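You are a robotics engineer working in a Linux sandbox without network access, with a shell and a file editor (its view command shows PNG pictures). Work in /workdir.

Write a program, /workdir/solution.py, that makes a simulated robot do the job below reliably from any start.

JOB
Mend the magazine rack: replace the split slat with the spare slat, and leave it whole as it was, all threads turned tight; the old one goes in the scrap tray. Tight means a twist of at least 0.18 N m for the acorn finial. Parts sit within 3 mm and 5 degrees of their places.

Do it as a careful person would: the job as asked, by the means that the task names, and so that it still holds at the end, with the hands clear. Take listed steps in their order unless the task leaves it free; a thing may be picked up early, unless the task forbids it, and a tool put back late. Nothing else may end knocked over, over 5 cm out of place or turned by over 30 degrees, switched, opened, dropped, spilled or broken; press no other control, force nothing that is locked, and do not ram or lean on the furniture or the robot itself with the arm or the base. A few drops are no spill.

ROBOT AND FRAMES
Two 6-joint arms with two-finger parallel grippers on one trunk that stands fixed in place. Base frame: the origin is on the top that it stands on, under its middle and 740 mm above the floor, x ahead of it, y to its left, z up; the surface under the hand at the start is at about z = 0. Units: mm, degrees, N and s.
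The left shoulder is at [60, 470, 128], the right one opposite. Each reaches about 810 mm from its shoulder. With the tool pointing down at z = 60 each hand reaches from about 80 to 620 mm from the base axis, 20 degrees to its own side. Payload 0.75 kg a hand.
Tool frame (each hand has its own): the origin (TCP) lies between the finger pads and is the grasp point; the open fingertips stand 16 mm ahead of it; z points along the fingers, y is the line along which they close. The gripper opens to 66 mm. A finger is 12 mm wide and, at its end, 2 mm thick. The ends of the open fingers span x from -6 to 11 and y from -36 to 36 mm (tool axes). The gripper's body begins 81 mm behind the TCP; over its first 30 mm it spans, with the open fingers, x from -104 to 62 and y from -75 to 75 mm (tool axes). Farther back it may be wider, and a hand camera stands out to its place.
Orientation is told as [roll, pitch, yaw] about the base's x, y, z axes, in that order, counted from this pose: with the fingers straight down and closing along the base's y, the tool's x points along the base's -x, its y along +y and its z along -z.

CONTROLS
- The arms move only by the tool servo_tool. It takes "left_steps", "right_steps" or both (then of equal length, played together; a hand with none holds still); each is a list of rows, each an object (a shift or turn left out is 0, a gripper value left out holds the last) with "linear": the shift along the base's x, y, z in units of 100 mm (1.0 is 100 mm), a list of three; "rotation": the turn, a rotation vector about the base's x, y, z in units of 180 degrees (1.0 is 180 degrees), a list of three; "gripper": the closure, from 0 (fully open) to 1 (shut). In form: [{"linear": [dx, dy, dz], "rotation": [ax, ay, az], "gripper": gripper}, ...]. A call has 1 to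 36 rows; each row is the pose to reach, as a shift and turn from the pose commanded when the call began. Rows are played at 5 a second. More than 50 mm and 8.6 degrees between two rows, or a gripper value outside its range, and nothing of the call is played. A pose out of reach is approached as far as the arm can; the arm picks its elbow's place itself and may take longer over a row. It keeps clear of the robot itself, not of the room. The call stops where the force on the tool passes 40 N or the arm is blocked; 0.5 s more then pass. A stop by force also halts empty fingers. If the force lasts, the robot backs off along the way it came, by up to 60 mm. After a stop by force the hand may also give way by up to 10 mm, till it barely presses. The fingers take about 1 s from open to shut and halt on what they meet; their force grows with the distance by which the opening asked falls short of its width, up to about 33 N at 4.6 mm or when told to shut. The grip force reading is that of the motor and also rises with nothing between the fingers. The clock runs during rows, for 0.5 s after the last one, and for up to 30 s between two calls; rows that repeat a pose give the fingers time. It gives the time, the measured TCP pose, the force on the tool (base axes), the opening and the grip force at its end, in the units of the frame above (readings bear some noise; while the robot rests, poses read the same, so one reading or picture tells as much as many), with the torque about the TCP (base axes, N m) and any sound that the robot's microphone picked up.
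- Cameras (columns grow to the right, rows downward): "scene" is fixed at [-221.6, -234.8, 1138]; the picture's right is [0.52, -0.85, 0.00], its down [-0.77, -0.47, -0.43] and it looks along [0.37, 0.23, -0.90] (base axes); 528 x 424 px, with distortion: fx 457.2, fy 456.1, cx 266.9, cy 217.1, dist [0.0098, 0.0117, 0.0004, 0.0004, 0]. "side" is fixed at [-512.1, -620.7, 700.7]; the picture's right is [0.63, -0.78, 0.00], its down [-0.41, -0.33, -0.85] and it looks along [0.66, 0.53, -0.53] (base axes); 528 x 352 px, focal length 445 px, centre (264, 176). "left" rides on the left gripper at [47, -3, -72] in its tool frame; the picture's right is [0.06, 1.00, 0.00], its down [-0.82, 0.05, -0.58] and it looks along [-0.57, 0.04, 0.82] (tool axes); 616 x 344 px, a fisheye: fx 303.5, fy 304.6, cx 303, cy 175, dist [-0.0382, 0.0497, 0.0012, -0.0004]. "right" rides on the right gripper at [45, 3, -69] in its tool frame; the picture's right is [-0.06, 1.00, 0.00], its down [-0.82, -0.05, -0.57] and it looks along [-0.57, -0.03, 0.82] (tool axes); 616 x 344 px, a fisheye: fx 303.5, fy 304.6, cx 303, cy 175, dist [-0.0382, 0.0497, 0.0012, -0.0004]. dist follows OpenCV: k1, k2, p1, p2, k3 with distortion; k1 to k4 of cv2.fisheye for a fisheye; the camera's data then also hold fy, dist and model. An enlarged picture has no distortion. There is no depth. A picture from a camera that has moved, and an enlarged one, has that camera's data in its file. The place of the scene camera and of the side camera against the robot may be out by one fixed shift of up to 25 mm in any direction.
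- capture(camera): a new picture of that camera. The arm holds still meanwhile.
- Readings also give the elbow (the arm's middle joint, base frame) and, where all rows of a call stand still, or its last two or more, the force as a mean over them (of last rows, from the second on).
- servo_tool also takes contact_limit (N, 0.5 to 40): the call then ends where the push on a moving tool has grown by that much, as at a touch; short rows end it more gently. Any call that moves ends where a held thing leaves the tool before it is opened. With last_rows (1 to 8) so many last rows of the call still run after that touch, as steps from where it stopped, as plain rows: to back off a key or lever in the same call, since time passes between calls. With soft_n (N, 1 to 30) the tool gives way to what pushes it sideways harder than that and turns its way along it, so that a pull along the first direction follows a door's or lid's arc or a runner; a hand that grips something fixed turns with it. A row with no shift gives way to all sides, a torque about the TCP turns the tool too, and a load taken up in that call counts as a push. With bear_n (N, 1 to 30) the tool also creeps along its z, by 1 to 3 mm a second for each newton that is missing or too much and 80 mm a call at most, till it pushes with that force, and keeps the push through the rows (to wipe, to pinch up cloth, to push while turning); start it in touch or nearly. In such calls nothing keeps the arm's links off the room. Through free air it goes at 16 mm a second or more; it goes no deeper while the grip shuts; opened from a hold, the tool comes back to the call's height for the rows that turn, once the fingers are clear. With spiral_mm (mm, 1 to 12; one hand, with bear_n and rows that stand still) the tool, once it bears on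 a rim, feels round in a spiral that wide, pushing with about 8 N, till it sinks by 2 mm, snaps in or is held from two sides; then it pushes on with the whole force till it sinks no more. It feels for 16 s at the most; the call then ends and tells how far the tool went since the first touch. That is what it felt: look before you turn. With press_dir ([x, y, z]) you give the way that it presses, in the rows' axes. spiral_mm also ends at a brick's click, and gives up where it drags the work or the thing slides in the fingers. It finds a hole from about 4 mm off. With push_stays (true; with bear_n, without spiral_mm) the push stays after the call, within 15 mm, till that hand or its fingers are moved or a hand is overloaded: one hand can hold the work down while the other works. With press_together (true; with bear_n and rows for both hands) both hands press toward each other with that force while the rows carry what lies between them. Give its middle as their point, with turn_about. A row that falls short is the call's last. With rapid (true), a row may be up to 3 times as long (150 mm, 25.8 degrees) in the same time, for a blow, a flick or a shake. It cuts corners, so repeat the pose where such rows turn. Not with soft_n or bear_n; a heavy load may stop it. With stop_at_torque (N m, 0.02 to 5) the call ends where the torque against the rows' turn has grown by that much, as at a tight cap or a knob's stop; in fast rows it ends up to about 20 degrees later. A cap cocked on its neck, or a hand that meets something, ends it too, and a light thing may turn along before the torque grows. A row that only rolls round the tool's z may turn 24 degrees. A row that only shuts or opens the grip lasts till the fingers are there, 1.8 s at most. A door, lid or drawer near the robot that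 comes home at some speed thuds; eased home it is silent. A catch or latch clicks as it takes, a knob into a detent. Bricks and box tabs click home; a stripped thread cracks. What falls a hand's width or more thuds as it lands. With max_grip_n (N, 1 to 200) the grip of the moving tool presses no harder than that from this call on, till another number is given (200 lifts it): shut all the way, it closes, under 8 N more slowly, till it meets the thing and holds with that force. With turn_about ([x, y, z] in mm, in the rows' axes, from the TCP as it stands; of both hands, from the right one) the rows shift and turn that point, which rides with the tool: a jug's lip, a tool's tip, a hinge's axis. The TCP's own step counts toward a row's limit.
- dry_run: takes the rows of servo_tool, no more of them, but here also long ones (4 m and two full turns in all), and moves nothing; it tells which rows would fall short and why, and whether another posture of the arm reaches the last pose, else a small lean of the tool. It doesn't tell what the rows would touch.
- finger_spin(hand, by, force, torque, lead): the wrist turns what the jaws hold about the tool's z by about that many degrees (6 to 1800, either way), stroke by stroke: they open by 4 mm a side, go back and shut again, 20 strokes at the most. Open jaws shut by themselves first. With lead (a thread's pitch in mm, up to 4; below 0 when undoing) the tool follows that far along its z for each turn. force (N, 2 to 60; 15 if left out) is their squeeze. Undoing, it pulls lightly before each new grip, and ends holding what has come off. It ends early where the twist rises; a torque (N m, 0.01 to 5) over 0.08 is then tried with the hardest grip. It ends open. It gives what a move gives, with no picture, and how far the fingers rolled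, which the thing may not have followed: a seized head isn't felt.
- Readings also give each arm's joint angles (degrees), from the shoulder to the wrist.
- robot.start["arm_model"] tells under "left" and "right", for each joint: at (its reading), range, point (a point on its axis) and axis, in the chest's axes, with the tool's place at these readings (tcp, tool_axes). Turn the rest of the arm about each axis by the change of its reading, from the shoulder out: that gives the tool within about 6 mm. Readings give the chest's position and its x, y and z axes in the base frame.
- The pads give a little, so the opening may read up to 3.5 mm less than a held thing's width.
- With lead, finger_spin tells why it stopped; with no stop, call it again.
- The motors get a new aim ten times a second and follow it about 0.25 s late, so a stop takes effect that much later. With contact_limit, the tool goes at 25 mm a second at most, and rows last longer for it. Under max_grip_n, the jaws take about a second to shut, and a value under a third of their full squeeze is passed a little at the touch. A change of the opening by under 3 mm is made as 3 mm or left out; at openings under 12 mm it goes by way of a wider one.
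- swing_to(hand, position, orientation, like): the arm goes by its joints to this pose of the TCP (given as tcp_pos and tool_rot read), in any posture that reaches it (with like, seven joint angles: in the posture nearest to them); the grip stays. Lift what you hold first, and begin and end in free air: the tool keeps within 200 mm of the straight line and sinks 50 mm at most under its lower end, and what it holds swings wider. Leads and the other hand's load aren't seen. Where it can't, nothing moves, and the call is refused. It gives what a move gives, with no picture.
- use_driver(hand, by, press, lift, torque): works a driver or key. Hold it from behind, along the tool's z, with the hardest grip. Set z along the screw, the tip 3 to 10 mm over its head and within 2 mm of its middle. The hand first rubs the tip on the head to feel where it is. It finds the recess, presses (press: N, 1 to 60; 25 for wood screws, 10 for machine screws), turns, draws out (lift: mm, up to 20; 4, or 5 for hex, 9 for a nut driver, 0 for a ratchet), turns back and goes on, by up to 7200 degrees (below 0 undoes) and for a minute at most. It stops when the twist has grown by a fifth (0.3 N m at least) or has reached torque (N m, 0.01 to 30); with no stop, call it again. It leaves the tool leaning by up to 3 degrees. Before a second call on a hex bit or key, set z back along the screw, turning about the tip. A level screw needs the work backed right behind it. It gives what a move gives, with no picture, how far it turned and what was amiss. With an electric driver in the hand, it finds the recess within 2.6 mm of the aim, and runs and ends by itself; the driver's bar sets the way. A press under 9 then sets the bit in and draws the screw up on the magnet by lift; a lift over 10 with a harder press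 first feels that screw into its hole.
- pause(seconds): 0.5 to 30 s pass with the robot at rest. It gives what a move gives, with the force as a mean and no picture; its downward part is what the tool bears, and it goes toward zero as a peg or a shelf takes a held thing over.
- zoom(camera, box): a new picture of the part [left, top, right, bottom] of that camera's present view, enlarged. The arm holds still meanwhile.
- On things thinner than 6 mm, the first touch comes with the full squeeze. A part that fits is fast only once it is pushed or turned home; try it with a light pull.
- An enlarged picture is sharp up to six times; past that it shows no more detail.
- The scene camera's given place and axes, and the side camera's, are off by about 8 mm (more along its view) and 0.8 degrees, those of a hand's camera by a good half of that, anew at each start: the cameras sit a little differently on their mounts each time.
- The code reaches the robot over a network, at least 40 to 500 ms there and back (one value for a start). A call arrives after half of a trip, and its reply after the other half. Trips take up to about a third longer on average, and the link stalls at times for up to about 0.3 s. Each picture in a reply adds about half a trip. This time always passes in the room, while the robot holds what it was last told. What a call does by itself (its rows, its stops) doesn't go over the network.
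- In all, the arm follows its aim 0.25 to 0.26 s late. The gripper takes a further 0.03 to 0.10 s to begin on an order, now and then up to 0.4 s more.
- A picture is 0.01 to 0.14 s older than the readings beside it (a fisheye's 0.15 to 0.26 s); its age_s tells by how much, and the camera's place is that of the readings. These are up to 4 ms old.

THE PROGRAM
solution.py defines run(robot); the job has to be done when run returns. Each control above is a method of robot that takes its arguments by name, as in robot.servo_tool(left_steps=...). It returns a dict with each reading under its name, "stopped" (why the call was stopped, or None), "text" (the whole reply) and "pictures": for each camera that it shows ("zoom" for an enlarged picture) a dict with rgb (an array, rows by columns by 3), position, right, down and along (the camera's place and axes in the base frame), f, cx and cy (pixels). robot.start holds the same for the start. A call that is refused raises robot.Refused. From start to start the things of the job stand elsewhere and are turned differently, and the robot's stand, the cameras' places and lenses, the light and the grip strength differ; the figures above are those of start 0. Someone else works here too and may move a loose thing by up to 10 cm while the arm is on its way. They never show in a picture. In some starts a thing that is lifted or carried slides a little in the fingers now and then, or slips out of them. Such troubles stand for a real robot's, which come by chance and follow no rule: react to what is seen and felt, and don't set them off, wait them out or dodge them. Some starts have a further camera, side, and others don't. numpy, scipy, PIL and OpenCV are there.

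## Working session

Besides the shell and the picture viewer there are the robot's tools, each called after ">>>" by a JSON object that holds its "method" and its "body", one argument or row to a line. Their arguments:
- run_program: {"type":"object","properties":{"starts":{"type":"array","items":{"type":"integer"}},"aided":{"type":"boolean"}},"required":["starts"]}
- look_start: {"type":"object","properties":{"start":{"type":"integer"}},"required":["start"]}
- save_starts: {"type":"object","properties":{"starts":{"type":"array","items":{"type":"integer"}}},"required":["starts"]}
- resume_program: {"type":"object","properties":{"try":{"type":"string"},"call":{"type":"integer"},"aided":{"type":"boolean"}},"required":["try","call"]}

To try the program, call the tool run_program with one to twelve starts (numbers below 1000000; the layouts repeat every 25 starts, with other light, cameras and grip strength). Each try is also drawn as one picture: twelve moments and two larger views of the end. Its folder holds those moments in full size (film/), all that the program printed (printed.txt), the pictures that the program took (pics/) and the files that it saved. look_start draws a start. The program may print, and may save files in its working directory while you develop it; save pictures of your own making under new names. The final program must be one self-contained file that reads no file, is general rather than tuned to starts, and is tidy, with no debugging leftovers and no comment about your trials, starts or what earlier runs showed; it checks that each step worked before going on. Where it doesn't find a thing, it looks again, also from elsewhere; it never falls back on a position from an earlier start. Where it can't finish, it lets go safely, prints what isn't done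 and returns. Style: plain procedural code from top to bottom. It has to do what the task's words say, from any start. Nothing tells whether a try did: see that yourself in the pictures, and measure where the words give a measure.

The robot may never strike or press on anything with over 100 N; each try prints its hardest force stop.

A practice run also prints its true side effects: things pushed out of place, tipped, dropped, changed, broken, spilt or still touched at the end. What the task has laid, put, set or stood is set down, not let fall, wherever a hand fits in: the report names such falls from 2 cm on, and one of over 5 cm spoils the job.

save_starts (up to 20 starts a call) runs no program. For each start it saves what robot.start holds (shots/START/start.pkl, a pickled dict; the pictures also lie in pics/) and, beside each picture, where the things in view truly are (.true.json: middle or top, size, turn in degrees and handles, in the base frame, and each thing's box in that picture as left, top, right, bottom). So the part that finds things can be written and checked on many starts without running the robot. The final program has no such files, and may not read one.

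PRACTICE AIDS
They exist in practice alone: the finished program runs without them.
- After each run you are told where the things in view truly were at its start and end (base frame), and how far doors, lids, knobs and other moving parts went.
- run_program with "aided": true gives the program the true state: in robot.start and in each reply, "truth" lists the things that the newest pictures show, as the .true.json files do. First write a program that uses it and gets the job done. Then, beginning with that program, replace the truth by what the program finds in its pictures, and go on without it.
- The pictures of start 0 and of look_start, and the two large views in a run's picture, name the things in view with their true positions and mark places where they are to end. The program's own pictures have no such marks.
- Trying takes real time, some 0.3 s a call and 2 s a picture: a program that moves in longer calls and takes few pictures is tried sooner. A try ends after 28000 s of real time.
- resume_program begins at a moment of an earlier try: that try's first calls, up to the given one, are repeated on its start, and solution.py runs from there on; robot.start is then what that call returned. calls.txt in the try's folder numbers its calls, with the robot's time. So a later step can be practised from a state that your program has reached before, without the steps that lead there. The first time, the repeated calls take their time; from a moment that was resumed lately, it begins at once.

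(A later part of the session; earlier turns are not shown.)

>>> {"method": "run_program", "body": {
  "starts": [1036,1037,1038,1039,1040,1041,1042,1043,1044,1045,1046,1047]
}}

```text
start 1036: the program ran to its end; ended at 1438 s after 813 calls; force stops 0; side effects: none; picture: runs/056_start1036/film.png
truly, at the start (base frame, mm): ash slat middle [128.0, -100.0, 56.0], turned -90.0 degrees; ash slat middle [128.0, -100.0, 81.0], turned -90.0 degrees; spare slat middle [104.0, -324.0, 12.0], turned 180.0 degrees; ash slat middle [128.0, -100.0, 131.0], turned -90.0 degrees; ash slat middle [128.0, -100.0, 156.0], turned -90.0 degrees; ash slat middle [128.0, -100.0, 181.0], turned -90.0 degrees; top rail middle [128.0, -100.0, 204.0], turned -90.0 degrees; acorn finial middle [128.0, 36.0, 231.0], turned -90.0 degrees; acorn finial middle [128.0, -236.0, 231.0], turned -90.0 degrees; split slat middle [128.0, -100.0, 106.0], turned -90.0 degrees; scrap top [180.0, 210.0, 4.0], turned -90.0 degrees; leaflet middle [424.0, -514.0, 133.0], turned -93.0 degrees; magazine rack middle [191.0, -100.0, 125.0], turned -90.0 degrees
truly, at the end (base frame, mm): ash slat middle [127.0, -101.0, 56.0], turned -90.0 degrees; ash slat middle [127.0, -101.0, 81.0], turned -90.0 degrees; spare slat middle [127.0, -101.0, 106.0], turned 90.0 degrees; ash slat middle [127.0, -102.0, 131.0], turned -90.0 degrees; ash slat middle [128.0, -102.0, 156.0], turned -90.0 degrees; ash slat middle [128.0, -102.0, 181.0], turned -90.0 degrees; top rail middle [128.0, -102.0, 204.0], turned -90.0 degrees; acorn finial middle [127.0, 35.0, 231.0], turned 164.0 degrees; acorn finial middle [127.0, -237.0, 231.0], turned 14.0 degrees; split slat middle [179.0,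 215.0, 16.0], turned -180.0 degrees; scrap top [180.0, 210.0, 4.0], turned -90.0 degrees; leaflet middle [424.0, -514.0, 133.0], turned -93.0 degrees; magazine rack middle [190.0, -101.0, 125.0], turned -90.0 degrees; scrap tray middle [180.0, 210.0, 18.0], turned -90.0 degrees
Trying to fit the number 6 slat: the number 6 slat cannot be made out over the rack
The rack is mended.

start 1037: the program ran to its end; ended at 1395 s after 828 calls; force stops 0; side effects: none; picture: runs/056_start1037/film.png
truly, at the start (base frame, mm): ash slat middle [78.0, -100.0, 56.0], turned -90.0 degrees; ash slat middle [78.0, -100.0, 81.0], turned -90.0 degrees; spare slat middle [78.0, -330.0, 12.0], turned -10.0 degrees; ash slat middle [78.0, -100.0, 131.0], turned -90.0 degrees; ash slat middle [78.0, -100.0, 156.0], turned -90.0 degrees; ash slat middle [78.0, -100.0, 181.0], turned -90.0 degrees; top rail middle [78.0, -100.0, 204.0], turned -90.0 degrees; acorn finial middle [78.0, 36.0, 231.0], turned -90.0 degrees; acorn finial middle [78.0, -236.0, 231.0], turned -90.0 degrees; split slat middle [78.0, -100.0, 106.0], turned -90.0 degrees; scrap top [130.0, 210.0, 4.0], turned -90.0 degrees; leaflet middle [414.0, -437.0, 133.0], turned -96.0 degrees; magazine rack middle [141.0, -100.0, 125.0], turned -90.0 degrees; carpenter pencil middle [539.0, 407.0, 4.0], turned -84.0 degrees
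truly, at the end (base frame, mm): ash slat middle [78.0, -99.0, 56.0], turned -90.0 degrees; ash slat middle [78.0, -99.0, 81.0], turned -90.0 degrees; spare slat middle [78.0, -99.0, 106.0], turned 90.0 degrees; ash slat middle [79.0, -100.0, 131.0], turned -90.0 degrees; ash slat middle [79.0, -99.0, 156.0], turned -90.0 degrees; ash slat middle [79.0, -99.0, 181.0], turned -90.0 degrees; top rail middle [79.0, -100.0, 204.0], turned -90.0 degrees; acorn finial middle [77.0, 37.0, 231.0], turned 165.0 degrees; acorn finial middle [79.0, -235.0, 231.0], turned -3.0 degrees; split slat middle [128.0, 222.0, 16.0], turned -180.0 degrees; scrap top [130.0, 210.0, 4.0], turned -90.0 degrees; leaflet middle [414.0, -437.0, 133.0], turned -96.0 degrees; magazine rack middle [141.0, -99.0, 125.0], turned -90.0 degrees; scrap tray middle [130.0, 210.0, 18.0], turned -90.0 degrees; carpenter pencil middle [539.0, 407.0, 4.0], turned -84.0 degrees
The rack is mended.

start 1038: the program ran to its end; ended at 1629 s after 795 calls; force stops 0; side effects: none; picture: runs/056_start1038/film.png
truly, at the start (base frame, mm): ash slat middle [128.0, -100.0, 56.0], turned -90.0 degrees; ash slat middle [128.0, -100.0, 81.0], turned -90.0 degrees; spare slat middle [126.0, -319.0, 12.0], turned 175.0 degrees; ash slat middle [128.0, -100.0, 131.0], turned -90.0 degrees; ash slat middle [128.0, -100.0, 156.0], turned -90.0 degrees; ash slat middle [128.0, -100.0, 181.0], turned -90.0 degrees; top rail middle [128.0, -100.0, 204.0], turned -90.0 degrees; acorn finial middle [128.0, 36.0, 231.0], turned -90.0 degrees; acorn finial middle [128.0, -236.0, 231.0], turned -90.0 degrees; split slat middle [128.0, -100.0, 106.0], turned -90.0 degrees; scrap top [180.0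, 210.0, 4.0], turned -90.0 degrees; magazine rack middle [191.0, -100.0, 125.0], turned -90.0 degrees; leaflet middle [523.0, -506.0, 133.0], turned -93.0 degrees
truly, at the end (base frame, mm): ash slat middle [127.0, -101.0, 56.0], turned -90.0 degrees; ash slat middle [127.0, -101.0, 81.0], turned -90.0 degrees; spare slat middle [127.0, -100.0, 106.0], turned 90.0 degrees; ash slat middle [127.0, -101.0, 131.0], turned -90.0 degrees; ash slat middle [127.0, -101.0, 156.0], turned -90.0 degrees; ash slat middle [127.0, -101.0, 181.0], turned -90.0 degrees; top rail middle [127.0, -101.0, 204.0], turned -90.0 degrees; acorn finial middle [126.0, 35.0, 231.0], turned 132.0 degrees; acorn finial middle [127.0, -237.0, 231.0], turned -18.0 degrees; split slat middle [179.0, 215.0, 16.0], turned 180.0 degrees; scrap top [180.0, 210.0, 4.0], turned -90.0 degrees; magazine rack middle [190.0, -101.0, 125.0], turned -90.0 degrees; leaflet middle [523.0, -506.0, 133.0], turned -93.0 degrees; scrap tray middle [180.0, 210.0, 18.0], turned -90.0 degrees
Trying to take off the number 4 slat: the number 4 slat slipped out of the fingers
Trying to take off the number 4 slat: the number 4 slat slipped out of the fingers
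The rack is mended.

start 1039: the program ran to its end; ended at 1331 s after 826 calls; force stops 0; side effects: none; picture: runs/056_start1039/film.png
truly, at the start (base frame, mm): ash slat middle [78.0, -50.0, 56.0], turned -90.0 degrees; ash slat middle [78.0, -50.0, 81.0], turned -90.0 degrees; spare slat middle [110.0, -304.0, 12.0], turned 13.0 degrees; ash slat middle [78.0, -50.0, 131.0], turned -90.0 degrees; ash slat middle [78.0, -50.0, 156.0], turned -90.0 degrees; ash slat middle [78.0, -50.0, 181.0], turned -90.0 degrees; top rail middle [78.0, -50.0, 204.0], turned -90.0 degrees; acorn finial middle [78.0, 86.0, 231.0], turned -90.0 degrees; acorn finial middle [78.0, -186.0, 231.0], turned -90.0 degrees; split slat middle [78.0, -50.0, 106.0], turned -90.0 degrees; scrap top [130.0, 260.0, 4.0], turned -90.0 degrees; leaflet middle [450.0, -406.0, 133.0], turned -100.0 degrees; magazine rack middle [141.0, -50.0, 125.0], turned -90.0 degrees; carpenter pencil middle [539.0, 457.0, 4.0], turned -84.0 degrees; scrap tray middle [130.0, 260.0, 18.0], turned -90.0 degrees
truly, at the end (base frame, mm): ash slat middle [79.0, -50.0, 56.0], turned -90.0 degrees; ash slat middle [79.0, -50.0, 81.0], turned -90.0 degrees; spare slat middle [79.0, -50.0, 106.0], turned -90.0 degrees; ash slat middle [79.0, -51.0, 131.0], turned -90.0 degrees; ash slat middle [79.0, -51.0, 156.0], turned -90.0 degrees; ash slat middle [79.0, -51.0, 181.0], turned -90.0 degrees; top rail middle [79.0, -51.0, 204.0], turned -90.0 degrees; acorn finial middle [80.0, 86.0, 231.0], turned 155.0 degrees; acorn finial middle [78.0, -186.0, 231.0], turned -115.0 degrees; split slat middle [124.0, 261.0, 16.0], turned -180.0 degrees; scrap top [130.0, 260.0, 4.0],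 turned -90.0 degrees; leaflet middle [450.0, -406.0, 133.0], turned -100.0 degrees; scrap tray middle [130.0, 260.0, 18.0], turned -90.0 degrees; magazine rack middle [142.0, -51.0, 125.0], turned -90.0 degrees; carpenter pencil middle [539.0, 457.0, 4.0], turned -84.0 degrees
The rack is mended.

start 1040: the program ran to its end; ended at 1571 s after 758 calls; force stops 0; side effects: none; picture: runs/056_start1040/film.png
truly, at the start (base frame, mm): ash slat middle [128.0, -100.0, 56.0], turned -90.0 degrees; ash slat middle [128.0, -100.0, 81.0], turned -90.0 degrees; spare slat middle [176.0, -330.0, 12.0], turned 179.0 degrees; ash slat middle [128.0, -100.0, 131.0], turned -90.0 degrees; ash slat middle [128.0, -100.0, 156.0], turned -90.0 degrees; ash slat middle [128.0, -100.0, 181.0], turned -90.0 degrees; top rail middle [128.0, -100.0, 204.0], turned -90.0 degrees; acorn finial middle [128.0, 36.0, 231.0], turned -90.0 degrees; acorn finial middle [128.0, -236.0, 231.0], turned -90.0 degrees; split slat middle [128.0, -100.0, 106.0], turned -90.0 degrees; scrap top [180.0, 210.0, 4.0], turned -90.0 degrees; leaflet middle [474.0, -434.0, 133.0], turned -87.0 degrees; magazine rack middle [191.0, -100.0, 125.0], turned -90.0 degrees
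truly, at the end (base frame, mm): ash slat middle [127.0, -99.0, 56.0], turned -90.0 degrees; ash slat middle [127.0, -99.0, 81.0], turned -90.0 degrees; spare slat middle [127.0, -99.0, 106.0], turned 90.0 degrees; ash slat middle [127.0, -99.0, 131.0], turned -90.0 degrees; ash slat middle [127.0, -99.0, 156.0], turned -90.0 degrees; ash slat middle [127.0, -99.0, 181.0], turned -90.0 degrees; top rail middle [128.0, -100.0, 204.0], turned -90.0 degrees; acorn finial middle [127.0, 37.0, 231.0], turned 146.0 degrees; acorn finial middle [127.0, -235.0, 231.0], turned -32.0 degrees; split slat middle [180.0, 216.0, 16.0], turned -180.0 degrees; scrap top [180.0, 210.0, 4.0], turned -90.0 degrees; leaflet middle [474.0, -434.0, 133.0], turned -87.0 degrees; scrap tray middle [180.0, 210.0, 18.0], turned -90.0 degrees; magazine rack middle [190.0, -99.0, 125.0], turned -90.0 degrees
The rack is mended.

start 1041: the program ran to its end; ended at 1265 s after 795 calls; force stops 0; side effects: none; picture: runs/056_start1041/film.png
truly, at the start (base frame, mm): ash slat middle [78.0, -50.0, 56.0], turned -90.0 degrees; ash slat middle [78.0, -50.0, 81.0], turned -90.0 degrees; spare slat middle [52.0, -336.0, 12.0], turned 11.0 degrees; ash slat middle [78.0, -50.0, 131.0], turned -90.0 degrees; ash slat middle [78.0, -50.0, 156.0], turned -90.0 degrees; ash slat middle [78.0, -50.0, 181.0], turned -90.0 degrees; top rail middle [78.0, -50.0, 204.0], turned -90.0 degrees; acorn finial middle [78.0, 86.0, 231.0], turned -90.0 degrees; acorn finial middle [78.0, -186.0, 231.0], turned -90.0 degrees; split slat middle [78.0, -50.0, 106.0], turned -90.0 degrees; scrap top [130.0, 260.0, 4.0], turned -90.0 degrees; leaflet middle [348.0, -441.0, 133.0],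 turned -92.0 degrees; magazine rack middle [141.0, -50.0, 125.0], turned -90.0 degrees; carpenter pencil middle [539.0, 457.0, 4.0], turned -84.0 degrees; scrap tray middle [130.0, 260.0, 18.0], turned -90.0 degrees
truly, at the end (base frame, mm): ash slat middle [77.0, -50.0, 56.0], turned -90.0 degrees; ash slat middle [77.0, -50.0, 81.0], turned -90.0 degrees; spare slat middle [77.0, -49.0, 106.0], turned -90.0 degrees; ash slat middle [77.0, -50.0, 131.0], turned -90.0 degrees; ash slat middle [77.0, -50.0, 156.0], turned -90.0 degrees; ash slat middle [77.0, -50.0, 181.0], turned -90.0 degrees; top rail middle [78.0, -50.0, 204.0], turned -90.0 degrees; acorn finial middle [77.0, 86.0, 231.0], turned 156.0 degrees; acorn finial middle [77.0, -186.0, 231.0], turned -12.0 degrees; split slat middle [125.0, 261.0, 16.0], turned -180.0 degrees; scrap top [130.0, 260.0, 4.0], turned -90.0 degrees; leaflet middle [348.0, -441.0, 133.0], turned -92.0 degrees; scrap tray middle [130.0, 260.0, 18.0], turned -90.0 degrees; magazine rack middle [140.0, -50.0, 125.0], turned -90.0 degrees; carpenter pencil middle [539.0, 457.0, 4.0], turned -84.0 degrees
The rack is mended.

start 1042: the program ran to its end; ended at 1753 s after 894 calls; force stops 0; side effects: none; picture: runs/056_start1042/film.png
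truly, at the start (base frame, mm): ash slat middle [78.0, -50.0, 56.0], turned -90.0 degrees; ash slat middle [78.0, -50.0, 81.0], turned -90.0 degrees; spare slat middle [54.0, -287.0, 12.0], turned 20.0 degrees; ash slat middle [78.0, -50.0, 131.0], turned -90.0 degrees; ash slat middle [78.0, -50.0, 156.0], turned -90.0 degrees; ash slat middle [78.0, -50.0, 181.0], turned -90.0 degrees; top rail middle [78.0, -50.0, 204.0], turned -90.0 degrees; acorn finial middle [78.0, 86.0, 231.0], turned -90.0 degrees; acorn finial middle [78.0, -186.0, 231.0], turned -90.0 degrees; split slat middle [78.0, -50.0, 106.0], turned -90.0 degrees; scrap top [130.0, 260.0, 4.0], turned -90.0 degrees; leaflet middle [445.0, -301.0, 133.0], turned -80.0 degrees; magazine rack middle [141.0, -50.0, 125.0], turned -90.0 degrees; carpenter pencil middle [539.0, 457.0, 4.0], turned -84.0 degrees; scrap tray middle [130.0, 260.0, 18.0], turned -90.0 degrees
truly, at the end (base frame, mm): ash slat middle [79.0, -51.0, 56.0], turned -90.0 degrees; ash slat middle [79.0, -51.0, 81.0], turned -90.0 degrees; spare slat middle [79.0, -50.0, 106.0], turned 90.0 degrees; ash slat middle [79.0, -51.0, 131.0], turned -90.0 degrees; ash slat middle [79.0, -51.0, 156.0], turned -90.0 degrees; ash slat middle [79.0, -51.0, 181.0], turned -90.0 degrees; top rail middle [79.0, -52.0, 204.0], turned -90.0 degrees; acorn finial middle [80.0, 85.0, 231.0], turned 162.0 degrees; acorn finial middle [78.0, -187.0, 231.0], turned -49.0 degrees; split slat middle [130.0, 271.0, 16.0], turned 179.0 degrees; scrap top [130.0, 260.0, 4.0], turned -90.0 degrees; leaflet middle [461.0, -307.0, 133.0], turned -83.0 degrees; scrap tray middle [130.0, 260.0, 18.0], turned -90.0 degrees; magazine rack middle [142.0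, -51.0, 125.0], turned -90.0 degrees; carpenter pencil middle [539.0, 457.0, 4.0], turned -84.0 degrees
Trying to fit the number 6 slat: the number 6 slat does not go home
The rack is mended.

start 1043: the program ran to its end; ended at 1468 s after 893 calls; force stops 0; side effects: none; picture: runs/056_start1043/film.png
truly, at the start (base frame, mm): ash slat middle [78.0, -50.0, 56.0], turned -90.0 degrees; ash slat middle [78.0, -50.0, 81.0], turned -90.0 degrees; spare slat middle [69.0, -279.0, 12.0], turned -16.0 degrees; ash slat middle [78.0, -50.0, 131.0], turned -90.0 degrees; ash slat middle [78.0, -50.0, 156.0], turned -90.0 degrees; ash slat middle [78.0, -50.0, 181.0], turned -90.0 degrees; top rail middle [78.0, -50.0, 204.0], turned -90.0 degrees; acorn finial middle [78.0, 86.0, 231.0], turned -90.0 degrees; acorn finial middle [78.0, -186.0, 231.0], turned -90.0 degrees; split slat middle [78.0, -50.0, 106.0], turned -90.0 degrees; scrap top [130.0, 260.0, 4.0], turned -90.0 degrees; leaflet middle [475.0, -406.0, 133.0], turned -89.0 degrees; magazine rack middle [141.0, -50.0, 125.0], turned -90.0 degrees; carpenter pencil middle [539.0, 457.0, 4.0], turned -84.0 degrees; scrap tray middle [130.0, 260.0, 18.0], turned -90.0 degrees
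truly, at the end (base frame, mm): ash slat middle [78.0, -50.0, 56.0], turned -90.0 degrees; ash slat middle [78.0, -50.0, 81.0], turned -90.0 degrees; spare slat middle [78.0, -50.0, 106.0], turned -90.0 degrees; ash slat middle [78.0, -50.0, 131.0], turned -90.0 degrees; ash slat middle [78.0, -50.0, 156.0], turned -90.0 degrees; ash slat middle [78.0, -50.0, 181.0], turned -90.0 degrees; top rail middle [78.0, -51.0, 204.0], turned -90.0 degrees; acorn finial middle [78.0, 86.0, 231.0], turned 149.0 degrees; acorn finial middle [78.0, -186.0, 231.0], turned -11.0 degrees; split slat middle [129.0, 257.0, 16.0], turned 180.0 degrees; scrap top [130.0, 260.0, 4.0], turned -90.0 degrees; leaflet middle [475.0, -406.0, 133.0], turned -89.0 degrees; scrap tray middle [130.0, 260.0, 18.0], turned -90.0 degrees; magazine rack middle [141.0, -50.0, 125.0], turned -90.0 degrees; carpenter pencil middle [539.0, 457.0, 4.0], turned -84.0 degrees
The rack is mended.

start 1044: the program ran to its end; ended at 1353 s after 857 calls; force stops 0; side effects: none; picture: runs/056_start1044/film.png
truly, at the start (base frame, mm): ash slat middle [128.0, -50.0, 56.0], turned -90.0 degrees; ash slat middle [128.0, -50.0, 81.0], turned -90.0 degrees; spare slat middle [125.0, -290.0, 12.0], turned -21.0 degrees; ash slat middle [128.0, -50.0, 131.0], turned -90.0 degrees; ash slat middle [128.0, -50.0, 156.0], turned -90.0 degrees; top rail middle [128.0, -50.0, 204.0], turned -90.0 degrees; acorn finial middle [128.0, 86.0, 231.0], turned -90.0 degrees; acorn finial middle [128.0, -186.0, 231.0], turned -90.0 degrees; split slat middle [128.0, -50.0, 106.0], turned -90.0 degrees; scrap top [180.0, 260.0, 4.0], turned -90.0 degrees; leaflet middle [507.0, -424.0,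 133.0], turned -92.0 degrees; magazine rack middle [191.0, -50.0, 125.0], turned -90.0 degrees; scrap tray middle [180.0, 260.0, 18.0], turned -90.0 degrees
truly, at the end (base frame, mm): ash slat middle [128.0, -51.0, 56.0], turned -90.0 degrees; ash slat middle [128.0, -51.0, 81.0], turned -90.0 degrees; spare slat middle [128.0, -50.0, 106.0], turned -91.0 degrees; ash slat middle [128.0, -51.0, 131.0], turned -91.0 degrees; ash slat middle [128.0, -51.0, 156.0], turned -90.0 degrees; ash slat middle [128.0, -51.0, 181.0], turned -90.0 degrees; top rail middle [128.0, -51.0, 204.0], turned -90.0 degrees; acorn finial middle [129.0, 85.0, 231.0], turned 148.0 degrees; acorn finial middle [127.0, -186.0, 231.0], turned 9.0 degrees; split slat middle [177.0, 259.0, 16.0], turned 180.0 degrees; scrap top [180.0, 260.0, 4.0], turned -90.0 degrees; leaflet middle [507.0, -424.0, 133.0], turned -92.0 degrees; scrap tray middle [180.0, 260.0, 18.0], turned -90.0 degrees; magazine rack middle [191.0, -51.0, 125.0], turned -90.0 degrees
The rack is mended.

start 1045: the program ran to its end; ended at 1310 s after 828 calls; force stops 0; side effects: none; picture: runs/056_start1045/film.png
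truly, at the start (base frame, mm): ash slat middle [128.0, -100.0, 56.0], turned -90.0 degrees; ash slat middle [128.0, -100.0, 81.0], turned -90.0 degrees; spare slat middle [119.0, -317.0, 12.0], turned -180.0 degrees; ash slat middle [128.0, -100.0, 131.0], turned -90.0 degrees; ash slat middle [128.0, -100.0, 156.0], turned -90.0 degrees; ash slat middle [128.0, -100.0, 181.0], turned -90.0 degrees; top rail middle [128.0, -100.0, 204.0], turned -90.0 degrees; acorn finial middle [128.0, 36.0, 231.0], turned -90.0 degrees; acorn finial middle [128.0, -236.0, 231.0], turned -90.0 degrees; split slat middle [128.0, -100.0, 106.0], turned -90.0 degrees; scrap top [180.0, 210.0, 4.0], turned -90.0 degrees; leaflet middle [486.0, -439.0, 133.0], turned -95.0 degrees; magazine rack middle [191.0, -100.0, 125.0], turned -90.0 degrees
truly, at the end (base frame, mm): ash slat middle [127.0, -101.0, 56.0], turned -90.0 degrees; ash slat middle [127.0, -101.0, 81.0], turned -90.0 degrees; spare slat middle [127.0, -101.0, 106.0], turned 90.0 degrees; ash slat middle [127.0, -102.0, 131.0], turned -90.0 degrees; ash slat middle [127.0, -102.0, 156.0], turned -90.0 degrees; ash slat middle [127.0, -102.0, 181.0], turned -90.0 degrees; top rail middle [127.0, -102.0, 204.0], turned -90.0 degrees; acorn finial middle [127.0, 35.0, 231.0], turned -24.0 degrees; acorn finial middle [128.0, -237.0, 231.0], turned -38.0 degrees; split slat middle [179.0, 223.0, 16.0], turned 180.0 degrees; scrap top [180.0, 210.0, 4.0], turned -90.0 degrees; leaflet middle [486.0, -439.0, 133.0], turned -95.0 degrees; magazine rack middle [190.0, -101.0, 125.0], turned -90.0 degrees; scrap tray middle [180.0, 210.0, 18.0], turned -90.0 degrees
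The rack is mended.

start 1046: the program ran to its end; ended at 1496 s after 777 calls; force stops 0; side effects: none; picture: runs/056_start1046/film.png
truly, at the start (base frame, mm): ash slat middle [78.0, -50.0, 56.0], turned -90.0 degrees; ash slat middle [78.0, -50.0, 81.0], turned -90.0 degrees; spare slat middle [106.0, -330.0, 12.0], turned -11.0 degrees; ash slat middle [78.0, -50.0, 131.0], turned -90.0 degrees; ash slat middle [78.0, -50.0, 156.0], turned -90.0 degrees; ash slat middle [78.0, -50.0, 181.0], turned -90.0 degrees; top rail middle [78.0, -50.0, 204.0], turned -90.0 degrees; acorn finial middle [78.0, 86.0, 231.0], turned -90.0 degrees; acorn finial middle [78.0, -186.0, 231.0], turned -90.0 degrees; split slat middle [78.0, -50.0, 106.0], turned -90.0 degrees; scrap top [130.0, 260.0, 4.0], turned -90.0 degrees; leaflet middle [384.0, -330.0, 133.0], turned -79.0 degrees; magazine rack middle [141.0, -50.0, 125.0], turned -90.0 degrees; carpenter pencil middle [539.0, 457.0, 4.0], turned -84.0 degrees; scrap tray middle [130.0, 260.0, 18.0], turned -90.0 degrees
truly, at the end (base frame, mm): ash slat middle [79.0, -49.0, 56.0], turned -90.0 degrees; ash slat middle [79.0, -49.0, 81.0], turned -90.0 degrees; spare slat middle [79.0, -48.0, 106.0], turned -90.0 degrees; ash slat middle [79.0, -49.0, 131.0], turned -90.0 degrees; ash slat middle [79.0, -49.0, 156.0], turned -90.0 degrees; ash slat middle [79.0, -49.0, 181.0], turned -90.0 degrees; top rail middle [79.0, -49.0, 204.0], turned -90.0 degrees; acorn finial middle [80.0, 88.0, 231.0], turned 173.0 degrees; acorn finial middle [78.0, -184.0, 231.0], turned -51.0 degrees; split slat middle [130.0, 265.0, 16.0], turned -180.0 degrees; scrap top [130.0, 260.0, 4.0],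 turned -90.0 degrees; leaflet middle [384.0, -330.0, 133.0], turned -79.0 degrees; scrap tray middle [130.0, 260.0, 18.0], turned -90.0 degrees; magazine rack middle [142.0, -49.0, 125.0], turned -90.0 degrees
The rack is mended.

start 1047: the program ran to its end; ended at 1436 s after 812 calls; force stops 0; side effects: none; picture: runs/056_start1047/film.png
truly, at the start (base frame, mm): ash slat middle [128.0, -100.0, 56.0], turned -90.0 degrees; ash slat middle [128.0, -100.0, 81.0], turned -90.0 degrees; spare slat middle [153.0, -323.0, 12.0], turned -175.0 degrees; ash slat middle [128.0, -100.0, 131.0], turned -90.0 degrees; ash slat middle [128.0, -100.0, 156.0], turned -90.0 degrees; ash slat middle [128.0, -100.0, 181.0], turned -90.0 degrees; top rail middle [128.0, -100.0, 204.0], turned -90.0 degrees; acorn finial middle [128.0, 36.0, 231.0], turned -90.0 degrees; acorn finial middle [128.0, -236.0, 231.0], turned -90.0 degrees; split slat middle [128.0, -100.0, 106.0], turned -90.0 degrees; scrap top [180.0, 210.0, 4.0], turned -90.0 degrees; magazine rack middle [191.0, -100.0, 125.0], turned -90.0 degrees; leaflet middle [520.0, -496.0, 133.0], turned -86.0 degrees
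truly, at the end (base frame, mm): ash slat middle [128.0, -101.0, 56.0], turned -90.0 degrees; ash slat middle [128.0, -101.0, 81.0], turned -90.0 degrees; spare slat middle [128.0, -101.0, 106.0], turned 90.0 degrees; ash slat middle [128.0, -102.0, 131.0], turned -90.0 degrees; ash slat middle [128.0, -102.0, 156.0], turned -90.0 degrees; ash slat middle [128.0, -102.0, 181.0], turned -90.0 degrees; top rail middle [128.0, -102.0, 204.0], turned -90.0 degrees; acorn finial middle [127.0, 35.0, 231.0], turned 145.0 degrees; acorn finial middle [129.0, -237.0, 231.0], turned -1.0 degrees; split slat middle [181.0, 221.0, 16.0], turned 180.0 degrees; scrap top [180.0, 210.0, 4.0], turned -90.0 degrees; magazine rack middle [191.0, -101.0, 125.0], turned -90.0 degrees; leaflet middle [520.0, -496.0, 133.0], turned -86.0 degrees; scrap tray middle [180.0, 210.0, 18.0], turned -90.0 degrees
The rack is mended.
```

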